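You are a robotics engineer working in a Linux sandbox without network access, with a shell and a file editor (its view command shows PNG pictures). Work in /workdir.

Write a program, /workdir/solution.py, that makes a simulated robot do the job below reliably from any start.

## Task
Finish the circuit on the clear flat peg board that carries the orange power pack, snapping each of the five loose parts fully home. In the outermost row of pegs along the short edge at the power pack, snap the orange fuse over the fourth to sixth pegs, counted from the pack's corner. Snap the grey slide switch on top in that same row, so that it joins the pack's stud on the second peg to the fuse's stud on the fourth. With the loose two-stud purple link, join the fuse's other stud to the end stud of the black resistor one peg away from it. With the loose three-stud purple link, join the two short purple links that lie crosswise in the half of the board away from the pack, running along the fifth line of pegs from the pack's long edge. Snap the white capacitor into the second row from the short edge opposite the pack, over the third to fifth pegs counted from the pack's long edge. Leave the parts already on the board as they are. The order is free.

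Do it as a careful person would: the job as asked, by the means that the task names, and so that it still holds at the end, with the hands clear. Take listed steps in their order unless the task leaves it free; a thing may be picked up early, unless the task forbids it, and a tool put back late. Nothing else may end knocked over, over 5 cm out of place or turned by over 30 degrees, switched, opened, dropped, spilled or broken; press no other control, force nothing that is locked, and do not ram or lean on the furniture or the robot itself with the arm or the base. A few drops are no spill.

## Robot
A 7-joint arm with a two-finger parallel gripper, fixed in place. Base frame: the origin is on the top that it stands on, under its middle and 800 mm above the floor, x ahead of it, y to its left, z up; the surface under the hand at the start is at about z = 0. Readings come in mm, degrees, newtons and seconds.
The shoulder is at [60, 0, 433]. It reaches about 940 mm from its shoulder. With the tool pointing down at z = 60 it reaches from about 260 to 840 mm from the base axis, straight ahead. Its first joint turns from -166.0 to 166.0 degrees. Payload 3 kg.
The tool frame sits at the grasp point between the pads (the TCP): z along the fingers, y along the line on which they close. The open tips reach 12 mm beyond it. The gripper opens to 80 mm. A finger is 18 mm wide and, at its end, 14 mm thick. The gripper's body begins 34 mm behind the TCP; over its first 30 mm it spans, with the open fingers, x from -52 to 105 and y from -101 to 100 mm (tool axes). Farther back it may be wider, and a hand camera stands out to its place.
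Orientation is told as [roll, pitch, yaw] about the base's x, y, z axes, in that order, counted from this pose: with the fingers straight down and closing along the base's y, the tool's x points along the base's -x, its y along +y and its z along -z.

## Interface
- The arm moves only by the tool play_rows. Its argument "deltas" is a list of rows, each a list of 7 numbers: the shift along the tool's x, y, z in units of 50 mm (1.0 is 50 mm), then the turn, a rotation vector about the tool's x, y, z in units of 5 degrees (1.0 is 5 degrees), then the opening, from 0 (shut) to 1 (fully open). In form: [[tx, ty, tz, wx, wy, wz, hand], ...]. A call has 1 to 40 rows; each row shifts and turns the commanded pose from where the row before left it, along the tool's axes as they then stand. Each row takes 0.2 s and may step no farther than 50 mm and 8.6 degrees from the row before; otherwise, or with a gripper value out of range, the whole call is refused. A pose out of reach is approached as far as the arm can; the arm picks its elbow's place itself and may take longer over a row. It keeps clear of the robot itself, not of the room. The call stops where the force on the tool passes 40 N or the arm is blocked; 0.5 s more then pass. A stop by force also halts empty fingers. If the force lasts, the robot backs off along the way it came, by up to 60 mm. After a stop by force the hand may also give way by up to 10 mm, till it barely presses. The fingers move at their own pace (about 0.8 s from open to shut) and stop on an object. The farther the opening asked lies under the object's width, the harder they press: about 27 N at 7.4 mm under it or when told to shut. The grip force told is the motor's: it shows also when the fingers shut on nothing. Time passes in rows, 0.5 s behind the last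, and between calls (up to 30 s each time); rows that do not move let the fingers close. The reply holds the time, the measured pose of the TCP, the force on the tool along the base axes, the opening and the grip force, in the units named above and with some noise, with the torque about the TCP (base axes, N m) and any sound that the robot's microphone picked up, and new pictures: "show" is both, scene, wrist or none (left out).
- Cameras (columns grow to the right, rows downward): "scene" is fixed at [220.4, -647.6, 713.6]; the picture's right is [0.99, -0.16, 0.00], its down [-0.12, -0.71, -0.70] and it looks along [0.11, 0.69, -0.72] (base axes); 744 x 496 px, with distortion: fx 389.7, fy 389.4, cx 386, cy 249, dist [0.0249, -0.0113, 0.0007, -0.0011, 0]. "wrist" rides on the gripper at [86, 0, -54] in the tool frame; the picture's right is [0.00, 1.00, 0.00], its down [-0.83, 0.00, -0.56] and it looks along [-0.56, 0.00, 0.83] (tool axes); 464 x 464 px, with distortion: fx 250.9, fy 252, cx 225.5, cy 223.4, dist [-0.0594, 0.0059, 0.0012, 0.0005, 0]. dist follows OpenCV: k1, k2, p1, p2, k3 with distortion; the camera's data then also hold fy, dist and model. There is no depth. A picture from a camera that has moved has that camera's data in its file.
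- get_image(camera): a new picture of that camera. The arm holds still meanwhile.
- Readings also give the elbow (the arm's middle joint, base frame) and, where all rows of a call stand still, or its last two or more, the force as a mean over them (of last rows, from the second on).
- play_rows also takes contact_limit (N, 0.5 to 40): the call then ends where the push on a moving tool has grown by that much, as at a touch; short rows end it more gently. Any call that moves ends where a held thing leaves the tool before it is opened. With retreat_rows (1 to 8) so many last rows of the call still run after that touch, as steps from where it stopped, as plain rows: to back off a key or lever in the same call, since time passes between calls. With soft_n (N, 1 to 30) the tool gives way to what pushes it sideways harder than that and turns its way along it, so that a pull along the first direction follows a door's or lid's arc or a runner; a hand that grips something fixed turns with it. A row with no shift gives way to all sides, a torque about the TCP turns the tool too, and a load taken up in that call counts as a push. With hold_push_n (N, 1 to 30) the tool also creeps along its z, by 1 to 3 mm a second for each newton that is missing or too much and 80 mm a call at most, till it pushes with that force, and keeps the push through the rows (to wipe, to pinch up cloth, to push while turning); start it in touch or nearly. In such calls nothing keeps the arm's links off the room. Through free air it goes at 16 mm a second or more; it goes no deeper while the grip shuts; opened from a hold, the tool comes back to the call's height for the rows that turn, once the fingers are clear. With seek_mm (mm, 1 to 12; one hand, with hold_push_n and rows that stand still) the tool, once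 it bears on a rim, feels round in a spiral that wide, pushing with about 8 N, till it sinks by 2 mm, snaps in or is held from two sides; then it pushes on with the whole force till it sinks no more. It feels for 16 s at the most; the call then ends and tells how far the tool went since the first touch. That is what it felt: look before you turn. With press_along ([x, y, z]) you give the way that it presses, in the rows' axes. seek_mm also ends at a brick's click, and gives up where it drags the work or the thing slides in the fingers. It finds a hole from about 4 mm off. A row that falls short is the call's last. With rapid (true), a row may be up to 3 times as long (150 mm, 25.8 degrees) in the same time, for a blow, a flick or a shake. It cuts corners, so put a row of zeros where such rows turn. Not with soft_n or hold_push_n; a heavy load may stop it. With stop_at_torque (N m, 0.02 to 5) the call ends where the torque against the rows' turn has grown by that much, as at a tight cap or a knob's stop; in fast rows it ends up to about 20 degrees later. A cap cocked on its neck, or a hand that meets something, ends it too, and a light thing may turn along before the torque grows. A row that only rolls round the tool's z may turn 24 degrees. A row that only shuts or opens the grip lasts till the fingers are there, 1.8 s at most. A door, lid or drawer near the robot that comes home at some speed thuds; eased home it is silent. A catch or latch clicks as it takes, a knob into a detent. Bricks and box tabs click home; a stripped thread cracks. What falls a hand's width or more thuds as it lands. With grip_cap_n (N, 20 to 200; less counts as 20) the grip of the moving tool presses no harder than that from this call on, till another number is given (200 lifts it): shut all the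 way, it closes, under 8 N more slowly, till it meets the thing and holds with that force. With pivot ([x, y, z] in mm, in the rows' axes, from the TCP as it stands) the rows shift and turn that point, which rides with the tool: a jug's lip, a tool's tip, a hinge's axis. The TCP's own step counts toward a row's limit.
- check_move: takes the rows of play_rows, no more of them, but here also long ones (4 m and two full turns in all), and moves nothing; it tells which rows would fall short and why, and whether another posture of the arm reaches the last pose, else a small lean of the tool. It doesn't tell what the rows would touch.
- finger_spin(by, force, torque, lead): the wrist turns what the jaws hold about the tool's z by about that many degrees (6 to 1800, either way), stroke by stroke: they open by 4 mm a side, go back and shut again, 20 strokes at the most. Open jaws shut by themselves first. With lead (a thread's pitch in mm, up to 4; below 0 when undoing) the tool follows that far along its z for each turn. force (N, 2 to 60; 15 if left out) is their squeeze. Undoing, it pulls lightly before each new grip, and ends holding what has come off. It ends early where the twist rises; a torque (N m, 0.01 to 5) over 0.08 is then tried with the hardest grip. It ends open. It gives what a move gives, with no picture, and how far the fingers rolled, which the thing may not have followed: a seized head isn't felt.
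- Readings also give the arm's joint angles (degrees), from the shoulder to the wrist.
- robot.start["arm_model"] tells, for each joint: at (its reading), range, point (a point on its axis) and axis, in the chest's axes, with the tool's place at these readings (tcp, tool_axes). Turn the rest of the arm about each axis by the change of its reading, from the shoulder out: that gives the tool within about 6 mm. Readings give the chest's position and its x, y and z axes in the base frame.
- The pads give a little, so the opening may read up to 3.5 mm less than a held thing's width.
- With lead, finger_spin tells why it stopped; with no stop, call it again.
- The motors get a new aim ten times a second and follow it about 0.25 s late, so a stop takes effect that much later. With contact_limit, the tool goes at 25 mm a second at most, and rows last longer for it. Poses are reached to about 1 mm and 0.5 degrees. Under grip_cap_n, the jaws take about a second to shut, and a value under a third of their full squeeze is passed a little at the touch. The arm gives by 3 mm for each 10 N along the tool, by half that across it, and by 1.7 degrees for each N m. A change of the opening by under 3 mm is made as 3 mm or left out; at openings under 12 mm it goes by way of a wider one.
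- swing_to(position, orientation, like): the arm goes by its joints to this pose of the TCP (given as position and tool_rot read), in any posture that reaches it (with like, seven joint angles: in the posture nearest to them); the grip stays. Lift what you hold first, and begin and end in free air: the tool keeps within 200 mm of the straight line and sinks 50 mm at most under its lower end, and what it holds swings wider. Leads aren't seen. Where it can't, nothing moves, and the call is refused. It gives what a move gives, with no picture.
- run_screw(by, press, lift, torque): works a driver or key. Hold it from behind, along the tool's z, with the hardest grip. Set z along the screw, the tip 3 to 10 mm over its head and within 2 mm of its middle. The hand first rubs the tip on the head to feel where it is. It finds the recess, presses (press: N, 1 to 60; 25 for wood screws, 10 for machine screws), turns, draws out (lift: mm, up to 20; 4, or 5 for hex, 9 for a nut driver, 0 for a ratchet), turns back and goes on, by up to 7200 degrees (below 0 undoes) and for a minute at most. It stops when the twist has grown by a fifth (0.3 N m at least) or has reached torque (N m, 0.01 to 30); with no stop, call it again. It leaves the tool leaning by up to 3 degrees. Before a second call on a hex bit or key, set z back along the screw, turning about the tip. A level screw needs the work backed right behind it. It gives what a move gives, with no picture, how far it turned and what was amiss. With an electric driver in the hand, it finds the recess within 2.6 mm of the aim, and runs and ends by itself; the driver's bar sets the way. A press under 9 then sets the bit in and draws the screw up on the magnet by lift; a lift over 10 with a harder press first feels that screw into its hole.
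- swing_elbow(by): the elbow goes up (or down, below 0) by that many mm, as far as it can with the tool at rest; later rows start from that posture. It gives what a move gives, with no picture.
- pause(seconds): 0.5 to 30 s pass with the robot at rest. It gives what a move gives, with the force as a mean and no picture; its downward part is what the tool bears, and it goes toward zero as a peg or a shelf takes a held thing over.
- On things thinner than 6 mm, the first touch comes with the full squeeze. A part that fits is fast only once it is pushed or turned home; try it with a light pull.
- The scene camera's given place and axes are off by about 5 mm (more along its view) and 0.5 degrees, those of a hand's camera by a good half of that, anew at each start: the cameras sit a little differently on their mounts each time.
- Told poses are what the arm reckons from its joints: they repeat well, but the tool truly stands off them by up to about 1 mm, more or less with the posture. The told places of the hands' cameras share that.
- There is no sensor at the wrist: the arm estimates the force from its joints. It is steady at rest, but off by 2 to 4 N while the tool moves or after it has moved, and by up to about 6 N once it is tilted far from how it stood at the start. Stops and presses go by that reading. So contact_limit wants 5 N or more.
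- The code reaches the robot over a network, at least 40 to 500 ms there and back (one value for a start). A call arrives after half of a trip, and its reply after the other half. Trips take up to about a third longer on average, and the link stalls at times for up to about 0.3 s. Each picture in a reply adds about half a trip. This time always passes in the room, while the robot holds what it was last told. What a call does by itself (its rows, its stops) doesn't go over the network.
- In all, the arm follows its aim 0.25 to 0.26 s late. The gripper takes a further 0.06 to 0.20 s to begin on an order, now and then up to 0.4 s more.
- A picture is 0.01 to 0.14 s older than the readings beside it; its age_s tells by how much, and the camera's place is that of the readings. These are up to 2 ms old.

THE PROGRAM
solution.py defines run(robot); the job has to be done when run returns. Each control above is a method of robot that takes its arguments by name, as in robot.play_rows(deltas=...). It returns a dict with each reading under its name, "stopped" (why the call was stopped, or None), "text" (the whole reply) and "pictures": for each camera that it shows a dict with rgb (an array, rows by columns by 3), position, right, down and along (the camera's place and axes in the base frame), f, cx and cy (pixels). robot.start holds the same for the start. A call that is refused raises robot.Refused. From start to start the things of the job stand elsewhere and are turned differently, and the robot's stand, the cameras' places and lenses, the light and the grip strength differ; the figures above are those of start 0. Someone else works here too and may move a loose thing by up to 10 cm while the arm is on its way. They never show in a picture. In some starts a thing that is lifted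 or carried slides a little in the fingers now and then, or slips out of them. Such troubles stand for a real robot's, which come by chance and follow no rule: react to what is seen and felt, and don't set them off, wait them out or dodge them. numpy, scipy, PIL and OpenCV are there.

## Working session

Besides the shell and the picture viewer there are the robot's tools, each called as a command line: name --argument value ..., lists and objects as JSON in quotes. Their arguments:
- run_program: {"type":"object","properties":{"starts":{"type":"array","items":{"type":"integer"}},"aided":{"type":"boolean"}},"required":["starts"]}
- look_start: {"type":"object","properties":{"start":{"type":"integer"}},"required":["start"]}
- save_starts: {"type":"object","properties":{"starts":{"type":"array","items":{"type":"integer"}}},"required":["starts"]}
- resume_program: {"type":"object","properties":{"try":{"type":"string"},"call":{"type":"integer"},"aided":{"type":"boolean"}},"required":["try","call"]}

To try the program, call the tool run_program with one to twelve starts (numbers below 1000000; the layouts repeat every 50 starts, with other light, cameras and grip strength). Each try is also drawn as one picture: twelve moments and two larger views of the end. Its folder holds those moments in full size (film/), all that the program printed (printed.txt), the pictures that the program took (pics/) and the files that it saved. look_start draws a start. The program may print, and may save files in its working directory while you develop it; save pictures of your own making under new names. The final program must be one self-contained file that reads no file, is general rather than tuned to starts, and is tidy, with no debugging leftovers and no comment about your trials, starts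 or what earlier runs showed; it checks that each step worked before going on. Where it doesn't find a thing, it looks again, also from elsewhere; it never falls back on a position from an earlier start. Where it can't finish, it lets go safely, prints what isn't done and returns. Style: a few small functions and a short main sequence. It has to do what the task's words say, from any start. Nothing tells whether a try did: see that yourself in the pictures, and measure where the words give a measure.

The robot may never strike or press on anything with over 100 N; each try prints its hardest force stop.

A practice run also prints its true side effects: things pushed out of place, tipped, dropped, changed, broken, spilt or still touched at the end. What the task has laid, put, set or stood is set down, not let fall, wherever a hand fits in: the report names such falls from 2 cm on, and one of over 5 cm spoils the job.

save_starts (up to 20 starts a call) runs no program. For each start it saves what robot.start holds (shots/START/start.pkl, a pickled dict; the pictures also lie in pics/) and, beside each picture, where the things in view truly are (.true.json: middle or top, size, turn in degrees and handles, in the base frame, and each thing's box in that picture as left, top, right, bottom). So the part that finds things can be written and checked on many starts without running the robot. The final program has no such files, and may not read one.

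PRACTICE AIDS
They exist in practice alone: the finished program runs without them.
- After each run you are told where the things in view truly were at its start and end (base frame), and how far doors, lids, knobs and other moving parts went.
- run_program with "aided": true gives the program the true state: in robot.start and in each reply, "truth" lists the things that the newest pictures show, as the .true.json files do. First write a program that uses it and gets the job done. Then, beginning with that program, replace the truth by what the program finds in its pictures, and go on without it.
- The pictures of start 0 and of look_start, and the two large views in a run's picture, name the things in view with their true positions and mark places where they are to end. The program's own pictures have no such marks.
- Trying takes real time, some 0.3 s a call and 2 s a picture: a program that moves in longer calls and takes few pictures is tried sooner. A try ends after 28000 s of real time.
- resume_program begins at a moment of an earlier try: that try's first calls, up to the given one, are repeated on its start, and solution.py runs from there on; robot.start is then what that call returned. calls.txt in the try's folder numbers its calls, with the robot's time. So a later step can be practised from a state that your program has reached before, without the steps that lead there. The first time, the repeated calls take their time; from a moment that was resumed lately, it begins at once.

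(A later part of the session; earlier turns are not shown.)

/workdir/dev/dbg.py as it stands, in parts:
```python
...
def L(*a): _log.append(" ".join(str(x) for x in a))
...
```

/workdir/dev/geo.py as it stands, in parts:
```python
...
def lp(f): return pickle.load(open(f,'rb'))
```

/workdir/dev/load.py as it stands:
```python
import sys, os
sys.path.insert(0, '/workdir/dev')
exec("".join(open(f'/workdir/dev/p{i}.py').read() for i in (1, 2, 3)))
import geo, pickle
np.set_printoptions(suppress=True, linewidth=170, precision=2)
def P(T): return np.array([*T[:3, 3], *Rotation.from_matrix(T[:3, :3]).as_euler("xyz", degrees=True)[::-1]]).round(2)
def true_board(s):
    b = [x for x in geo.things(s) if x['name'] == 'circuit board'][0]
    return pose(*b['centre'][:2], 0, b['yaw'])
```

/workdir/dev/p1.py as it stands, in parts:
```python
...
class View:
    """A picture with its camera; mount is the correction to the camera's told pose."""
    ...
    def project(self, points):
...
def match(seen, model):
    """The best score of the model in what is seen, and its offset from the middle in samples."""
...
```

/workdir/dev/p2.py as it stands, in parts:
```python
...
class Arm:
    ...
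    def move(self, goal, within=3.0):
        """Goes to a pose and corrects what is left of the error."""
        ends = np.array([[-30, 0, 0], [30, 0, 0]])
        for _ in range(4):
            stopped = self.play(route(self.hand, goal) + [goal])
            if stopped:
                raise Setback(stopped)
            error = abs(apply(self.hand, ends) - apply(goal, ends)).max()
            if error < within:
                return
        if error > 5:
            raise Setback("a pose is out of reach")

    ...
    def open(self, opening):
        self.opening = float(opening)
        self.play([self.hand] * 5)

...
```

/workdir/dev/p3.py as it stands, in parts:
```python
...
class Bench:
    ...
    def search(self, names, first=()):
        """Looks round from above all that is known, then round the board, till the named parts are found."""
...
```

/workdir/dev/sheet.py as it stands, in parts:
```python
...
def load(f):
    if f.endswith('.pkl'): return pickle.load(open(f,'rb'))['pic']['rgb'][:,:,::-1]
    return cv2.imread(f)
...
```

View /workdir/runs/031_start13/film.png

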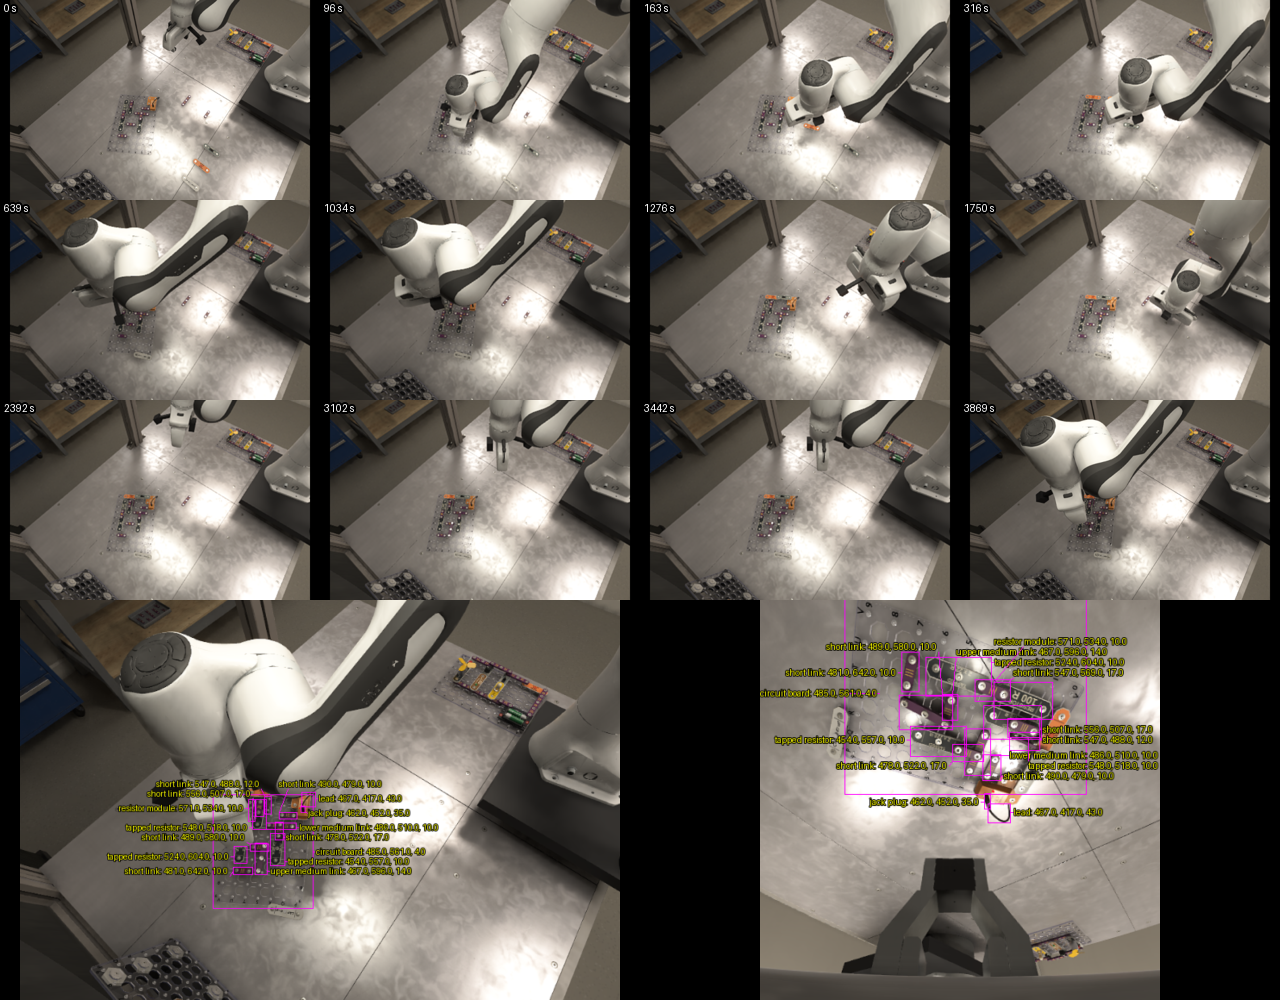

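```bash
cd /workdir && cat > dev/L.py <<'EOF'
import sys,re
# usage: L.py run [from to]
lines=open(f'/workdir/runs/{sys.argv[1]}/log.txt').read().split('\n')
def short(l):
    l=re.sub(r'stopped in row (\d+): the force on the tool changed.*?(heard|$)',r'TOUCH\1 \2',l)
    l=re.sub(r'(hardest press|stops so far|mean force|; the commanded pose).*','',l) if 'heard' not in l else re.sub(r'(hardest press|stops so far).*','',l)
    l=re.sub(r' d \[.*?\]','',l)
    return re.sub(r' +',' ',l.replace('persist/','').replace('fit/','').replace(',','').replace("'",''))[:170]
if len(sys.argv)==4:
    on=False; prev=None; out=[]
    for l in lines:
        m=re.match(r'#(\d+)',l)
        if m: on=int(sys.argv[2])<=int(m[1])<=int(sys.argv[3])
        if on and 'PIC' not in l and not re.search(r'soar|free_hand',l): out.append(short(l))
    for i,s in enumerate(out):
        if s.startswith(' refine') and s.count('/')>=4 and i+1<len(out) and out[i+1].startswith(' refine'): continue
        print(s)
else:
    for l in lines:
        s=short(l)
        if 'stopped' in s or 'SETBACK' in s or 'out of reach' in s or 'pop' in s or 'thud' in s or 'Error' in s or 'DROP' in s: print(s)
EOF
python3 dev/L.py 031_start9 225 380; echo; python3 dev/L.py 031_start9 610 626;  echo; python3 dev/L.py 031_start9 727 775
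```

```text
 refine board [ 475.38 -286.11 0. -51.17 0. 0. ] [38/38] 
 refine capacitor [ 520.79 -321.42 8.2 38.71 7.32 0. ] [4/4 4/4 3/4 4/4] 
#239 pick/approach/travel/move t430.8 [506.2 -333.5 95.6] [-0.3 7.0 38.5] F [0.8 0.1 0.0] w 30.2 0.0 
#240 pick/approach/travel/move t431.9 [505.7 -333.3 70.3] [0.1 7.4 38.9] F [1.3 1.1 0.9] w 30.2 0.0 
#241 fetch/move_aside/pick/move t433.0 [502.7 -336.0 38.3] [0.1 7.3 38.9] F [1.0 0.3 -2.1] w 30.2 0.0 
#242 fetch/move_aside/pick/move t434.1 [501.6 -336.0 31.4] [0.0 7.3 38.4] F [1.3 -0.8 0.8] w 30.2 0.1 
#243 fetch/move_aside/pick/touch t436.0 [501.7 -337.7 26.5] [0.1 7.3 38.9] F [0.0 -0.9 -0.2] w 30.2 0.0 
#244 fetch/move_aside/pick/move t437.1 [501.7 -336.6 26.3] [0.1 7.3 38.9] F [0.1 -0.5 -0.6] w 30.2 0.0 
#245 fetch/move_aside/pick/open t439.4 [500.9 -336.6 25.9] [0.0 7.3 38.9] F [0.4 -1.3 0.1] w 12.5 25.4 
#246 fetch/move_aside/pick/open t441.5 [500.9 -336.6 25.8] [0.0 7.3 38.9] F [0.3 -1.7 -0.2] w 30.5 0.1 
!! SETBACK the capacitor isnt in the fingers
 refine board [ 474.81 -286.11 0. -51.3 0. 0. ] [38/38] 
 refine capacitor [ 519.98 -321.52 8.22 38.69 7.12 -0. ] [4/4 3/4 3/4 3/4] 
#261 pick/approach/travel/move t496.5 [530.1 -314.2 95.6] [-0.4 31.1 38.7] F [-1.3 -1.6 2.0] w 30.5 0.1 
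#262 pick/approach/travel/move t497.6 [529.9 -313.2 63.5] [0.3 31.0 39.0] F [-1.8 -1.8 0.7] w 30.5 0.2 
#263 fetch/move_aside/pick/move t498.7 [515.8 -324.4 36.3] [0.3 31.0 39.0] F [-1.0 -0.1 1.6] w 30.5 0.0 
#264 fetch/move_aside/pick/move t499.8 [514.1 -327.0 30.8] [-0.2 31.3 38.3] F [-1.1 -2.0 0.7] w 30.5 0.0 
#265 fetch/move_aside/pick/touch t501.7 [511.5 -327.9 25.4] [-0.2 31.3 38.8] F [-0.4 -1.1 0.6] w 30.5 0.0 
#266 fetch/move_aside/pick/move t502.9 [511.5 -328.4 25.6] [0.2 31.1 38.5] F [-1.5 -2.4 1.3] w 30.5 0.1 
#267 fetch/move_aside/pick/open t504.9 [511.5 -328.4 25.6] [0.2 31.1 38.5] F [-1.8 -2.2 1.4] w 21.2 25.8 
#268 fetch/move_aside/pick/move t506.0 [511.3 -328.4 53.1] [0.0 30.9 38.4] F [1.1 -1.8 1.8] w 0.0 18.8 stopped in row 2: the held thing left the tool; the commanded pose 
!! SETBACK stopped in row 2: the held thing left the tool
 refine board [ 474.56 -285.92 0. -51.28 0. 0. ] [38/38] 
 refine capacitor [ 260.66 -283.21 10.92 70.77 0.27 0. ] [0/4 1/2 0/0 0/4] 
 seen capacitor [(1.59 [560.0 170.0 0.0 90.0])]
#295 pick/approach/travel/move t581.8 [559.7 169.8 95.1] [-0.1 0.1 89.8] F [0.0 0.0 -1.0] w 30.0 0.0 
#296 pick/approach/travel/move t583.1 [559.9 170.0 59.3] [0.1 -0.4 89.8] F [-0.4 0.6 -0.3] w 30.0 0.0 
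 refine capacitor [560.31 169.66 -0.01 -89.85 0. 0. ] [3/4] 
#298 fetch/pick/move t584.6 [560.0 170.5 27.1] [0.0 0.1 90.3] F [1.6 0.0 -1.4] w 30.0 0.2 
 refine capacitor [560.17 169.4 -0.13 -89.9 0. 0. ] [3/4] 
#300 fetch/pick/move t586.0 [560.5 169.1 20.1] [0.0 0.1 90.3] F [0.3 0.9 -0.1] w 30.0 0.0 
#301 fetch/pick/touch t587.9 [559.4 169.4 15.2] [0.0 0.1 89.8] F [-0.2 0.2 -1.1] w 30.0 0.0 
#302 fetch/pick/move t589.0 [560.3 169.4 14.1] [0.0 0.1 90.3] F [0.0 -0.9 0.0] w 30.0 0.0 
#303 fetch/pick/open t590.9 [560.4 169.3 14.2] [0.0 -0.4 90.3] F [-0.6 -0.6 0.6] w 21.2 26.0 
#304 fetch/pick/move t592.0 [560.1 169.3 43.5] [0.0 -0.4 90.3] F [0.1 0.8 -0.5] w 21.2 25.4 
#305 place/carry/travel/move t595.2 [569.7 -173.1 46.4] [0.2 -0.1 123.2] F [-1.2 -0.3 -0.2] w 21.2 26.2 
#306 place/open t597.2 [569.8 -173.0 46.4] [0.2 0.0 123.7] F [-0.4 -0.3 0.5] w 50.2 0.0 
 DROPPED at [-28.39 144.7 29.4 -5.15 0.05 -0. ]
#307 place/open t599.6 [569.8 -173.0 46.4] [0.2 0.0 123.7] F [-0.2 -0.3 0.7] w 0.0 18.9 
!! SETBACK test drop
 refine board [ 474.53 -285.98 0. -51.32 0. 0. ] [38/38] 
 refine capacitor [ 586.85 -168.15 0.08 101.18 -0.15 0. ] [4/4 4/4 4/4 0/0] 
#322 pick/approach/travel/move t630.7 [581.1 -142.2 95.6] [0.2 0.2 101.1] F [-0.2 0.4 0.4] w 30.0 0.1 
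#323 pick/approach/travel/move t632.0 [582.3 -141.9 59.7] [0.0 -0.2 101.5] F [0.2 0.2 -0.4] w 30.0 0.1 
#324 fetch/move_aside/pick/move t633.1 [581.5 -141.4 26.6] [0.0 -0.3 101.0] F [0.6 -0.7 -2.3] w 30.0 0.1 
#325 fetch/move_aside/pick/move t634.2 [582.0 -141.8 21.0] [0.0 -0.2 101.0] F [0.1 0.4 -0.4] w 30.0 0.0 
#326 fetch/move_aside/pick/touch t636.3 [581.4 -141.6 14.8] [0.0 -0.2 101.6] F [0.5 0.9 -0.4] w 30.0 0.0 
#327 fetch/move_aside/pick/move t637.4 [581.5 -142.1 14.9] [0.0 -0.2 101.0] F [-0.2 0.5 -0.1] w 30.0 0.0 
#328 fetch/move_aside/pick/open t639.5 [581.4 -142.5 15.0] [0.0 0.1 101.0] F [0.6 1.1 -0.2] w 21.5 25.4 
#329 fetch/move_aside/pick/move t640.6 [580.8 -142.7 44.6] [0.0 0.1 101.0] F [1.6 0.1 -0.6] w 21.5 25.6 
#330 lay_aside/carry/travel/move t642.1 [631.4 -122.2 45.2] [0.0 0.1 101.0] F [-0.2 0.9 1.5] w 21.5 26.2 
#331 fetch/move_aside/lay_aside/move t643.2 [631.0 -122.7 26.6] [0.0 0.1 101.0] F [-0.2 1.1 1.5] w 21.5 26.0 
#332 fetch/move_aside/lay_aside/touch t647.1 [631.4 -122.6 15.4] [-0.2 0.0 101.0] F [-0.6 0.6 1.9] w 21.5 26.5 TOUCH16 
#333 move_aside/lay_aside/release/open t649.0 [630.4 -122.6 15.3] [-0.3 -0.5 101.0] F [-0.6 0.3 0.9] w 26.5 0.1 
#334 move_aside/lay_aside/release/move t650.1 [630.5 -122.8 40.3] [-0.1 -0.4 101.0] F [0.0 0.8 -1.0] w 26.5 0.2 
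 seen capacitor [(1.37 [635.0 -150.0 0.0 100.0])]
#340 pick/approach/travel/move t657.7 [635.0 -150.5 94.9] [0.3 0.3 100.3] F [0.9 -0.3 0.5] w 30.5 0.1 
#341 pick/approach/travel/move t659.0 [635.4 -149.5 60.4] [-0.2 -0.2 99.8] F [-0.1 0.1 -0.2] w 30.5 0.1 
 refine capacitor [ 635.35 -150.61 0.02 -79.07 0. 0. ] [3/4] 
#343 fetch/pick/move t660.5 [635.4 -151.3 26.8] [0.0 0.1 101.1] F [0.4 -1.0 -0.4] w 30.5 0.1 
 refine capacitor [ 635.4 -150.6 0.06 -78.85 0. 0. ] [3/4] 
#345 fetch/pick/move t662.0 [634.9 -151.0 19.8] [0.0 0.1 101.1] F [-0.5 0.3 0.9] w 30.5 0.1 
#346 fetch/pick/touch t663.9 [635.6 -150.0 14.5] [0.0 0.1 101.1] F [0.4 0.2 1.5] w 30.5 0.0 
#347 fetch/pick/move t665.0 [635.5 -151.2 14.6] [0.0 0.1 101.1] F [0.1 1.1 0.7] w 30.5 0.1 
#348 fetch/pick/open t666.9 [635.5 -151.2 14.5] [-0.1 -0.4 101.1] F [-0.6 -0.6 -0.5] w 21.2 26.1 
#349 fetch/pick/move t668.0 [635.5 -150.5 45.2] [0.2 -0.3 101.1] F [1.3 0.9 -1.3] w 21.2 25.8 
#350 place/carry/travel/move t669.4 [551.7 -223.9 44.6] [-0.4 0.3 128.9] F [1.0 1.0 0.3] w 0.0 18.3 stopped in row 5: the held thing left the tool
!! SETBACK stopped in row 5: the held thing left the tool
 refine board [ 474.43 -285.98 0. -51.29 0. 0. ] [38/38] 
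 refine capacitor [ 519.53 -321.25 9.44 38.77 7.47 0. ] [4/4 3/4 3/4 3/4] 
#365 pick/approach/travel/move t721.5 [507.4 -331.2 94.4] [0.4 4.4 -141.4] F [0.1 1.3 -0.8] w 30.0 0.1 
#366 pick/approach/travel/move t722.6 [507.7 -330.3 71.5] [-0.2 4.7 -141.0] F [-1.0 0.3 -0.4] w 30.0 0.0 
#367 fetch/move_aside/pick/move t723.8 [510.2 -329.5 39.4] [-0.2 4.7 -141.5] F [1.4 1.5 -0.1] w 30.0 0.1 
#368 fetch/move_aside/pick/move t724.9 [510.4 -328.8 32.5] [0.2 4.4 -141.1] F [0.6 0.3 -0.9] w 30.0 0.1 
#369 fetch/move_aside/pick/touch t726.8 [510.3 -328.5 26.2] [0.2 4.4 -141.1] F [0.3 -0.3 0.4] w 30.0 0.1 
#370 fetch/move_aside/pick/move t727.9 [510.1 -328.4 26.0] [-0.2 4.7 -141.1] F [0.1 -0.3 -1.3] w 30.0 0.1 
#371 fetch/move_aside/pick/open t730.0 [510.1 -328.5 26.4] [-0.2 4.7 -141.5] F [1.5 0.9 -1.1] w 0.0 20.6 
#372 fetch/move_aside/pick/open t732.2 [510.1 -328.4 26.4] [-0.2 4.7 -141.5] F [1.5 0.9 -1.2] w 30.0 0.1 
!! SETBACK the capacitor isnt in the fingers

 refine two-stud link [ 380.89 99.88 -0.04 -179.62 0. 0. ] [3/3] 
#611 fetch/pick/move t1281.0 [384.8 100.4 20.2] [0.1 -0.1 0.7] F [-0.6 -0.5 0.3] w 21.5 0.0 
#612 fetch/pick/touch t1282.9 [385.1 99.3 15.0] [-0.2 -0.2 0.4] F [0.9 -0.7 0.4] w 21.5 0.1 
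#613 fetch/pick/move t1284.0 [385.1 100.1 15.0] [-0.2 -0.2 0.4] F [1.5 -0.5 -0.3] w 21.5 0.1 
#614 fetch/pick/open t1286.1 [384.7 100.1 14.7] [-0.2 0.3 0.4] F [0.5 -1.1 -0.5] w 12.0 25.9 
#615 fetch/pick/move t1287.2 [384.5 100.1 44.9] [-0.1 0.1 0.4] F [1.0 -0.1 -1.9] w 12.0 26.5 
#616 place/carry/travel/move t1291.2 [470.1 -279.4 43.6] [-0.4 0.2 -110.7] F [-0.3 1.6 -0.4] w 0.0 18.2 stopped in row 17: the held thing left the tool
!! SETBACK stopped in row 17: the held thing left the tool
 seen two-stud link [(1.43 [543.0 -420.0 0.0 37.0])]
#623 pick/approach/travel/move t1302.4 [545.6 -417.6 95.4] [0.0 0.1 36.8] F [-0.4 -1.6 0.5] w 21.0 0.1 
#624 pick/approach/travel/move t1303.8 [546.3 -416.9 59.4] [-0.2 -0.3 36.8] F [-0.6 -0.5 0.8] w 21.0 0.0 
 refine two-stud link [ 542.55 -419.7 0. -143. 0. 0. ] [0/3] 
!! SETBACK the two-stud link isnt where it was expected

#727 place/open t1425.6 [510.4 -240.4 45.4] [0.0 0.0 32.5] F [0.7 0.8 0.5] w 50.0 0.1 
 DROPPED at [-13.45 56.3 30.3 83.77 0. 0. ]
#728 place/open t1427.7 [510.4 -240.4 45.4] [0.0 0.0 32.5] F [0.5 0.8 0.5] w 0.0 19.1 
!! SETBACK test drop
 refine board [ 474.39 -285.72 0. -51.34 0. 0. ] [30/38] 
 refine three-stud link [ 512.29 -241.91 1.11 41.31 0.2 0. ] [5/5 5/5 5/5 5/5] 
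#743 pick/approach/travel/move t1456.2 [520.7 -234.3 95.0] [0.2 0.3 41.3] F [-0.7 0.3 0.3] w 21.0 0.0 
#744 pick/approach/travel/move t1457.3 [521.0 -233.7 60.6] [0.1 0.2 41.3] F [0.4 -0.9 0.0] w 21.0 0.0 
#745 fetch/move_aside/pick/move t1458.4 [521.1 -234.8 27.8] [-0.1 0.1 41.3] F [0.7 0.1 -0.1] w 21.0 0.0 
#746 fetch/move_aside/pick/move t1459.5 [521.1 -233.9 22.1] [-0.1 0.1 41.3] F [-1.6 1.4 1.4] w 21.0 0.0 
#747 fetch/move_aside/pick/touch t1461.4 [520.7 -234.0 19.3] [-0.1 0.1 41.3] F [-0.3 0.9 2.4] w 21.0 0.0 TOUCH6 
!! SETBACK the fingers met something beside the three-stud link
 refine board [ 474.48 -285.92 0. -51.32 0. 0. ] [30/38] 
 refine three-stud link [ 512.39 -241.9 0.89 41.28 -0.18 0. ] [5/5 5/5 5/5 5/5] 
#762 pick/approach/travel/move t1490.1 [530.1 -226.8 94.7] [-0.1 -0.2 40.9] F [0.7 0.5 0.3] w 21.0 0.0 
#763 pick/approach/travel/move t1491.2 [528.9 -227.2 60.9] [-0.1 -0.2 41.4] F [0.6 0.1 0.5] w 21.0 0.0 
#764 fetch/move_aside/pick/move t1492.2 [529.6 -226.6 27.4] [0.2 -0.1 41.5] F [-1.0 0.5 -0.4] w 21.0 0.0 
#765 fetch/move_aside/pick/move t1493.3 [529.4 -226.3 21.5] [0.0 -0.5 40.9] F [0.6 -0.2 0.4] w 21.0 0.1 
#766 fetch/move_aside/pick/touch t1495.2 [530.5 -227.2 17.0] [0.2 0.0 41.6] F [-0.3 2.6 3.0] w 21.0 0.0 
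#767 fetch/move_aside/pick/move t1496.3 [530.3 -227.3 17.0] [-0.1 -0.3 41.0] F [0.6 -0.6 6.0] w 20.8 0.0 
#768 fetch/move_aside/pick/move t1497.4 [530.4 -227.3 17.0] [-0.1 -0.2 41.5] F [0.3 0.4 8.0] w 21.0 0.0 
#769 fetch/move_aside/pick/move t1498.5 [530.2 -227.1 17.0] [-0.2 -0.3 41.5] F [2.2 -1.4 9.7] w 20.5 0.0 
#770 fetch/move_aside/pick/move t1499.7 [530.1 -227.1 16.9] [-0.1 0.0 41.0] F [2.9 -1.5 14.8] w 20.5 0.1 
#771 fetch/move_aside/pick/open t1501.5 [529.2 -226.1 16.8] [-0.2 0.0 41.0] F [0.2 1.4 17.3] w 12.2 26.4 mean force: [0.57 0.98 16.98] heard: pop pop
#772 fetch/move_aside/pick/move t1502.5 [528.6 -226.0 16.9] [-0.1 0.1 40.9] F [-1.3 0.0 2.5] w 12.2 25.8 stopped in row 2: the force on the tool passed its limit at 40 N 
!! SETBACK stopped in row 2: the force on the tool passed its limit at 40 N (the readings are from after the stop)
#774 carry/travel/rise/move t1505.4 [528.6 -225.8 46.2] [-0.2 0.0 41.0] F [1.5 -0.3 -1.6] w 12.2 25.7 
#775 lay_aside/carry/travel/move t1507.3 [469.3 -105.7 46.2] [-0.1 0.0 41.0] F [0.4 0.4 -1.6] w 12.0 25.8 
```

```bash
cd /workdir && cat > tmp/crop.py <<'EOF'
exec(open('/workdir/dev/load.py').read())
import glob
# usage: crop.py run x y z half n1 n2 ...
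run=sys.argv[1]; c=np.array(list(map(float,sys.argv[2:5]))); h=int(sys.argv[5]); ims=[]
for k in sys.argv[6:]:
    d=geo.lp(f"runs/{run}/v{int(k):03d}.pkl"); v=View(d['pic']); u,w=np.clip(v.project(c).astype(int),h,464-h)
    ims.append(cv2.resize(v.rgb[w-h:w+h,u-h:u+h,::-1],(320,320),interpolation=cv2.INTER_CUBIC))
    last=d
for t in last['truth'] or []:
    if 'centre' in t and norm(np.array(t['centre'][:2])-c[:2])<40: print(t)
cv2.imwrite('tmp/a.png',np.hstack(ims))
EOF
grep -n "PIC" runs/031_start9/log.txt | awk '{print $1}' | tr '\n' ' ' | grep -o '#7[2-4][0-9]' | tr '\n' ' '; python3 tmp/crop.py 031_start9 512 -242 8 50 733 735 737 739; python3 dev/L.py 031_start16 137 200;  python3 dev/L.py 031_start16 426 492; python3 dev/L.py 031_start16 | grep 40
```

```text
#720 #733 #735 #737 #739 #741 {'name': 'short link', 'centre': [477.0, -239.0, 17.0], 'size': [13.0, 42.0, 10.0], 'yaw': 173.0, 'tilt': 25, 'foot_top_z': [7.0, 26.0]}
{'name': 'upper medium link', 'centre': [512.0, -242.0, 7.0], 'size': [13.0, 70.0, 10.0], 'yaw': -49.0, 'tilt': 0, 'foot_top_z': [2.0, 12.0]}
#137 place/open t234.4 [570.0 357.4 45.2] [-0.1 0.1 30.5] F [-1.2 -0.2 0.3] w 0.0 26.6 
!! SETBACK test drop
 refine board [ 619.42 202.79 0. -164.12 0. 0. ] [35/36] 
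 refine switch [571.58 357.42 0.24 31.09 -1.13 0. ] [4/4 4/4 4/4 0/0] 
#152 pick/approach/travel/move t270.2 [568.2 356.7 94.5] [0.3 41.2 -148.7] F [0.1 -1.7 -0.1] w 30.0 0.1 
#153 pick/approach/travel/move t271.5 [568.7 355.0 50.3] [-0.2 41.3 -149.1] F [1.3 -2.3 1.4] w 30.0 0.1 
 refine switch [571.7 357.18 0.4 31.68 -1.13 -0.01] [4/4] 
#155 fetch/move_aside/pick/move t273.1 [587.4 366.9 25.5] [-0.3 40.8 -148.5] F [-0.3 -3.0 1.3] w 30.0 0.1 
 refine switch [571.56 357.12 0.04 31.84 -1.13 -0.01] [1/4] 
!! SETBACK the switch isnt where it was expected
 refine board [ 619.28 202.84 0. -164.11 0. 0. ] [36/36] 
 refine switch [571.55 357.24 0.47 30.6 -1.51 -0. ] [4/4 4/4 4/4 0/0] 
#171 pick/approach/travel/move t307.4 [554.9 337.2 94.5] [0.8 33.7 -128.9] F [0.1 -1.6 1.1] w 45.9 0.0 
#172 pick/approach/travel/move t308.7 [554.9 337.8 54.6] [0.6 33.3 -129.0] F [0.3 -2.3 0.6] w 45.9 0.0 
 refine switch [572.24 356.94 0.53 31.7 -1.51 -0.03] [4/4] 
#174 fetch/move_aside/pick/move t310.3 [567.3 351.0 26.0] [0.9 33.6 -128.0] F [-0.2 -1.4 3.2] w 46.2 0.1 
#175 fetch/move_aside/pick/move t311.4 [570.6 353.9 23.3] [1.0 33.3 -127.9] F [-1.2 -2.1 5.8] w 46.2 0.1 heard: pop
#176 fetch/move_aside/pick/move t312.6 [570.2 354.3 23.4] [0.4 33.7 -128.2] F [-0.7 -1.1 10.0] w 46.2 0.2 
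#177 fetch/move_aside/pick/move t313.8 [569.7 354.6 22.7] [1.3 33.5 -127.2] F [-0.9 -2.0 14.5] w 46.2 0.8 
#178 fetch/move_aside/pick/move t314.9 [569.9 354.5 22.8] [0.8 33.7 -127.7] F [-1.2 0.9 16.6] w 45.9 0.0 
#179 fetch/move_aside/pick/touch t316.4 [569.7 355.2 22.2] [1.2 33.6 -127.7] F [-1.1 -0.5 0.5] w 45.9 0.0 TOUCH4 
!! SETBACK the fingers met something beside the switch
 refine board [ 619.84 204.15 0. -164.4 0. 0. ] [31/36] 
 refine switch [571.39 357.38 0.17 31.05 -1.14 0. ] [4/4 4/4 4/4 0/0] 
#194 pick/approach/travel/move t349.5 [565.3 353.9 94.6] [-0.2 25.0 -149.0] F [0.3 -2.1 0.8] w 30.0 0.0 
#195 pick/approach/travel/move t350.8 [566.3 354.1 57.6] [-0.1 24.9 -149.0] F [-0.4 -2.6 0.0] w 30.0 0.1 
#196 fetch/move_aside/pick/move t351.9 [578.4 361.5 27.9] [0.0 25.4 -149.0] F [0.4 -1.6 0.5] w 30.0 0.0 
#197 fetch/move_aside/pick/move t353.1 [580.4 361.9 21.2] [0.0 25.2 -149.0] F [-0.2 -1.3 1.5] w 30.0 0.1 
#198 fetch/move_aside/pick/touch t355.0 [581.0 363.3 20.4] [-0.1 25.2 -149.0] F [0.5 -1.3 1.1] w 30.0 0.1 TOUCH6 
!! SETBACK the fingers met something beside the switch
#426 place/open t791.9 [476.3 320.4 45.1] [0.0 0.0 121.0] F [-0.5 -1.4 0.1] w 50.1 0.0 
 DROPPED at [ 107.89 -145.72 30.1 105.63 0. 0. ]
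#427 place/open t794.0 [476.2 320.4 45.1] [0.0 0.0 121.0] F [-0.5 -1.4 0.1] w 0.0 26.7 
!! SETBACK test drop
 seen two-stud link [(1.44 [467.0 322.0 0.0 90.0])]
#434 pick/approach/travel/move t802.7 [466.5 326.3 95.1] [0.0 -0.3 90.2] F [0.8 0.9 0.5] w 21.0 0.1 
#435 pick/approach/travel/move t804.0 [467.5 326.6 59.0] [-0.1 0.3 89.7] F [1.8 0.2 1.0] w 21.0 0.1 
 refine two-stud link [466.83 322.29 -0.02 -89.25 0. 0. ] [3/3] 
#437 fetch/pick/move t805.5 [466.7 326.6 27.5] [0.1 -0.2 90.7] F [0.6 -0.9 -1.0] w 21.0 0.1 
#438 fetch/pick/move t806.7 [466.6 326.5 26.3] [0.1 -0.2 90.7] F [0.1 -0.7 -0.7] w 21.0 0.1 
 refine two-stud link [467.04 322.36 0.01 -89.42 0. 0. ] [3/3] 
#440 fetch/pick/move t808.2 [467.1 325.9 20.6] [-0.1 0.2 90.7] F [0.5 -0.3 0.5] w 21.0 0.0 
#441 fetch/pick/touch t810.3 [467.6 326.7 14.2] [-0.1 0.2 90.7] F [0.2 -0.3 0.0] w 21.0 0.0 
#442 fetch/pick/move t811.4 [466.5 326.7 14.2] [0.0 -0.2 90.7] F [0.9 0.6 0.0] w 21.0 0.1 
#443 fetch/pick/open t813.3 [466.6 326.7 14.1] [0.0 -0.2 90.2] F [1.0 0.4 0.1] w 12.0 33.5 
#444 fetch/pick/move t814.5 [466.6 326.6 43.9] [0.1 -0.2 90.2] F [1.2 -0.3 -0.9] w 12.0 33.7 
#445 place/carry/travel/move t816.1 [537.1 302.7 44.5] [0.0 0.0 105.6] F [-0.3 0.8 -0.4] w 12.0 33.6 
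 refine board [ 621.71 204.93 0. -164.57 0. 0. ] [12/12] 
 refine two-stud link [537.84 298.66 30.26 -74.45 -0.09 0. ] [3/3] 
#447 place/place/move t817.9 [537.2 301.8 33.5] [0.0 0.0 105.6] F [-0.1 1.1 0.2] w 12.0 33.8 
 refine board [ 621.65 204.93 0. -164.58 0. 0. ] [9/9] 
 refine two-stud link [537.87 298.12 19.28 -74.44 -0.1 -0. ] [3/3] 
#449 place/place/move t819.6 [537.1 301.8 29.7] [0.0 0.0 105.6] F [0.3 0.5 0.0] w 12.0 34.1 
#450 place/place/touch t821.7 [537.1 302.1 27.5] [0.0 -0.2 105.4] F [0.2 -0.2 -0.5] w 12.0 33.8 TOUCH6 
#451 place/place/release/open t823.6 [537.1 302.1 27.5] [0.0 -0.2 105.4] F [0.2 -0.3 -0.6] w 17.1 0.0 
#452 place/place/release/move t824.7 [537.2 302.4 52.2] [0.0 -0.2 105.4] F [0.2 0.8 0.5] w 17.1 0.0 
 refine board [ 621.65 204.9 0. -164.58 0. 0. ] [14/18] 
 refine two-stud link [538.11 298.12 13.01 -74.57 0.07 -0. ] [3/3] 
#454 snap/open t827.5 [537.1 302.3 52.0] [0.0 -0.2 105.4] F [0.2 0.9 0.3] w 0.0 26.1 
#455 snap/move t828.7 [537.2 297.4 51.7] [0.0 -0.2 105.4] F [0.1 0.7 1.0] w 0.0 26.5 
#456 snap/move t829.8 [538.7 298.1 38.8] [0.0 -0.2 105.4] F [0.3 -0.1 1.0] w 0.0 26.8 
#457 snap/move t830.9 [538.0 297.6 39.9] [-0.1 0.3 105.4] F [1.0 0.1 0.4] w 0.0 26.7 
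#458 snap/move t832.1 [537.3 298.5 38.9] [0.0 -0.2 105.4] F [1.8 -0.2 0.6] w 0.0 27.1 
#459 snap/press/touch t835.0 [538.0 297.8 32.4] [0.0 0.0 105.5] F [0.4 -0.8 0.6] w 0.0 26.7 TOUCH11 
#460 snap/press t836.1 [537.7 297.7 32.1] [0.0 0.0 105.5] F [-0.3 -1.1 5.0] w 0.0 26.2 
#461 snap/press t837.2 [537.7 297.8 32.1] [-0.1 0.0 105.5] F [0.3 -0.9 6.9] w 0.0 25.7 
#462 snap/press t838.3 [537.6 297.8 32.0] [-0.2 -0.1 105.4] F [1.2 -0.4 8.7] w 0.0 26.4 
#463 snap/press t839.4 [537.6 297.8 31.9] [-0.3 -0.1 105.5] F [0.0 -1.3 13.2] w 0.0 26.4 
#464 snap/press t840.5 [537.8 297.9 31.6] [-0.4 -0.1 105.4] F [1.0 -0.9 15.2] w 0.0 26.6 
#465 snap/press t841.7 [537.1 297.9 30.2] [-0.2 0.2 105.4] F [0.8 -0.1 15.3] w 0.0 25.8 
#466 snap/press t842.8 [537.2 297.9 30.1] [-0.2 0.3 105.4] F [0.2 -0.7 17.6] w 0.0 26.9 
#467 snap/press t843.9 [537.1 297.9 30.0] [-0.4 0.3 105.4] F [0.4 -0.8 21.6] w 0.0 27.0 
#468 snap/press t845.0 [537.2 297.9 30.0] [-0.4 0.3 105.4] F [-0.5 -1.5 24.0] w 0.0 26.2 
#469 snap/press t846.2 [537.1 297.8 29.9] [-0.7 0.2 105.4] F [1.6 1.3 26.7] w 0.0 26.6 
#470 snap/press t847.4 [537.0 297.8 29.9] [-0.7 0.3 105.4] F [1.4 -0.9 29.1] w 0.0 26.4 
#471 snap/press t849.3 [538.4 297.4 47.3] [0.2 0.1 105.4] F [-0.6 -0.5 -0.4] w 0.0 26.2 
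#472 snap/open t851.2 [538.5 297.5 47.1] [0.2 0.1 105.4] F [-0.6 -0.5 -0.6] w 21.0 0.1 
 refine board [ 621.33 204.74 0. -164.56 0. 0. ] [11/14] 
 refine two-stud link [537.29 298.27 13.03 -74.59 -0.05 -0. ] [1/3] 
!! SETBACK the two-stud link isnt where it was expected
 refine board [ 621.31 205.11 0. -164.52 0. 0. ] [37/42] 
 refine two-stud link [537.51 298.4 9.74 105.26 7.9 0. ] [3/3 3/3 3/3 2/2] 
#488 approach/travel/move t884.9 [537.1 298.7 95.0] [0.0 -0.1 105.3] F [0.9 -1.0 1.3] w 21.0 0.0 
#489 approach/travel/move t886.3 [537.6 297.7 52.3] [0.2 0.0 105.9] F [-0.4 -0.6 0.5] w 21.0 0.1 
 refine board [ 621.56 204.99 0. -164.54 0. 0. ] [11/15] 
 refine two-stud link [538.27 296.21 12.88 -74.51 -0.02 0. ] [1/3] 
!! SETBACK the two-stud link isnt where it was expected
#264 snap/press t462.8 [613.5 333.5 30.4] [0.0 -0.5 15.8] F [-2.1 -1.5 4.1] w 13.2 0.5 stopped in row 2: the force on the tool passed its limit at 40 N (the readings are [ WARN:0@0.250] global loadsave.cpp:1063 imwrite_ Unsupported depth image for selected encoder is fallbacked to CV_8U.
```

View /workdir/tmp/a.png

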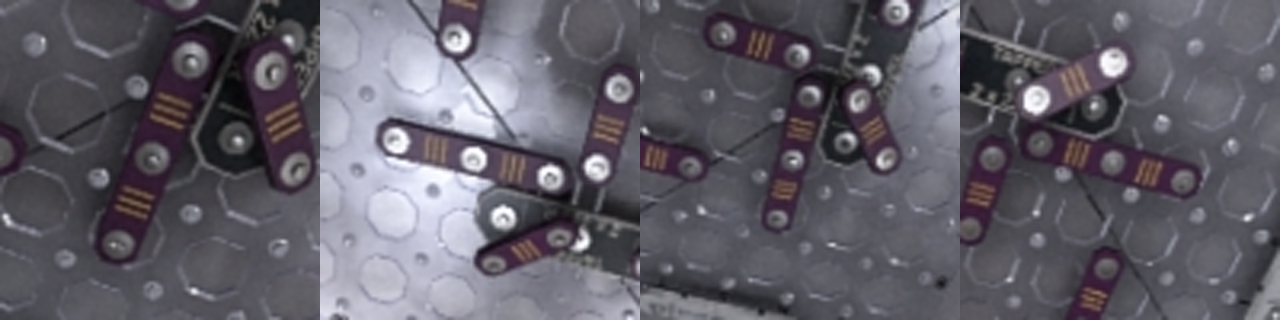

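```bash
cd /workdir && grep "search_board.*PIC" runs/031_start13/log.txt | awk '{print $1}' | tr '\n' ' ' | tail -c 60; echo; python3 - <<'EOF'
exec(open('/workdir/dev/load.py').read())
import re
ks=[int(m) for m in re.findall(r'#(\d+) \S*search_board\S* PIC',open('runs/031_start13/log.txt').read())][-4:]
rows=[]
for c in ([467,596,14],[547,488,12]):
    ims=[]
    for k in ks:
        d=geo.lp(f"runs/031_start13/v{k:03d}.pkl"); v=View(d['pic']); h=42; u,w=np.clip(v.project(np.array(c,float)).astype(int),h,464-h)
        ims.append(cv2.resize(v.rgb[w-h:w+h,u-h:u+h,::-1],(300,300),interpolation=cv2.INTER_CUBIC))
    rows.append(np.hstack(ims))
    print([t for t in d['truth'] if 'centre' in t and norm(np.array(t['centre'][:2])-c[:2])<5])
print([t for t in d['truth'] if t['name']=='circuit board'])
cv2.imwrite('tmp/a.png',np.vstack(rows).clip(0,255).astype(np.uint8))
EOF
python3 dev/L.py 031_start13 733 757
```

```text
#1386 #1388 #1447 #1449 #1451 #1453 #1512 #1514 #1516 #1518 
[{'name': 'upper medium link', 'centre': [467.0, 596.0, 14.0], 'size': [13.0, 70.0, 10.0], 'yaw': -150.0, 'tilt': 158, 'foot_top_z': [1.0, 26.0]}]
[{'name': 'short link', 'centre': [547.0, 488.0, 12.0], 'size': [13.0, 42.0, 10.0], 'yaw': -56.0, 'tilt': 90, 'foot_top_z': [0.0, 24.0]}]
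[{'name': 'circuit board', 'centre': [485.0, 561.0, 4.0], 'size': [195.0, 279.0, 7.0], 'yaw': 34.0, 'tilt': 0, 'foot_top_z': [0.0, 7.0]}]
#733 place/open t1770.2 [545.5 485.0 45.2] [-0.1 -0.1 -42.2] F [-1.2 -2.5 -0.4] w 50.2 0.1 
 DROPPED at [ 13.88 -95.27 30. 105.24 -0.02 -0.03]
#734 place/open t1772.8 [545.5 485.0 45.1] [-0.1 -0.1 -42.2] F [-1.2 -2.6 -0.4] w 0.0 23.3 
!! SETBACK test drop
 refine board [478.65 560.5 0. 32.79 0. 0. ] [38/38] 
 refine two-stud link [467.58 503.45 8.47 32. -12.45 0. ] [3/3 3/3 3/3 3/3] 
#749 pick/approach/travel/move t1814.5 [464.1 520.8 95.5] [-8.6 22.2 68.1] F [1.1 -0.8 0.8] w 53.5 0.0 
#750 pick/approach/travel/move t1815.8 [465.0 519.3 64.9] [-8.6 22.2 68.0] F [1.0 1.5 -0.9] w 53.5 0.1 
#751 fetch/move_aside/pick/move t1817.2 [464.5 507.3 35.5] [-8.6 22.2 68.1] F [0.0 0.4 -1.8] w 53.5 0.0 
#752 fetch/move_aside/pick/move t1818.6 [464.9 504.5 29.8] [-8.6 22.2 68.1] F [0.7 0.6 -1.6] w 53.5 0.0 
#753 fetch/move_aside/pick/touch t1821.0 [465.4 502.4 24.5] [-8.5 22.2 68.1] F [0.0 0.5 1.0] w 53.5 0.0 
#754 fetch/move_aside/pick/move t1822.3 [464.9 502.1 24.3] [-8.5 22.1 68.0] F [1.5 1.6 1.5] w 53.2 0.0 
#755 fetch/move_aside/pick/open t1824.7 [464.8 503.6 26.4] [-8.7 21.9 68.0] F [-1.5 3.1 5.0] w 0.0 23.5 
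#756 fetch/move_aside/pick/open t1828.1 [464.5 503.4 26.5] [-8.7 21.9 68.0] F [-0.4 0.9 -1.5] w 52.9 0.1 
!! SETBACK the two-stud link isnt in the fingers
```

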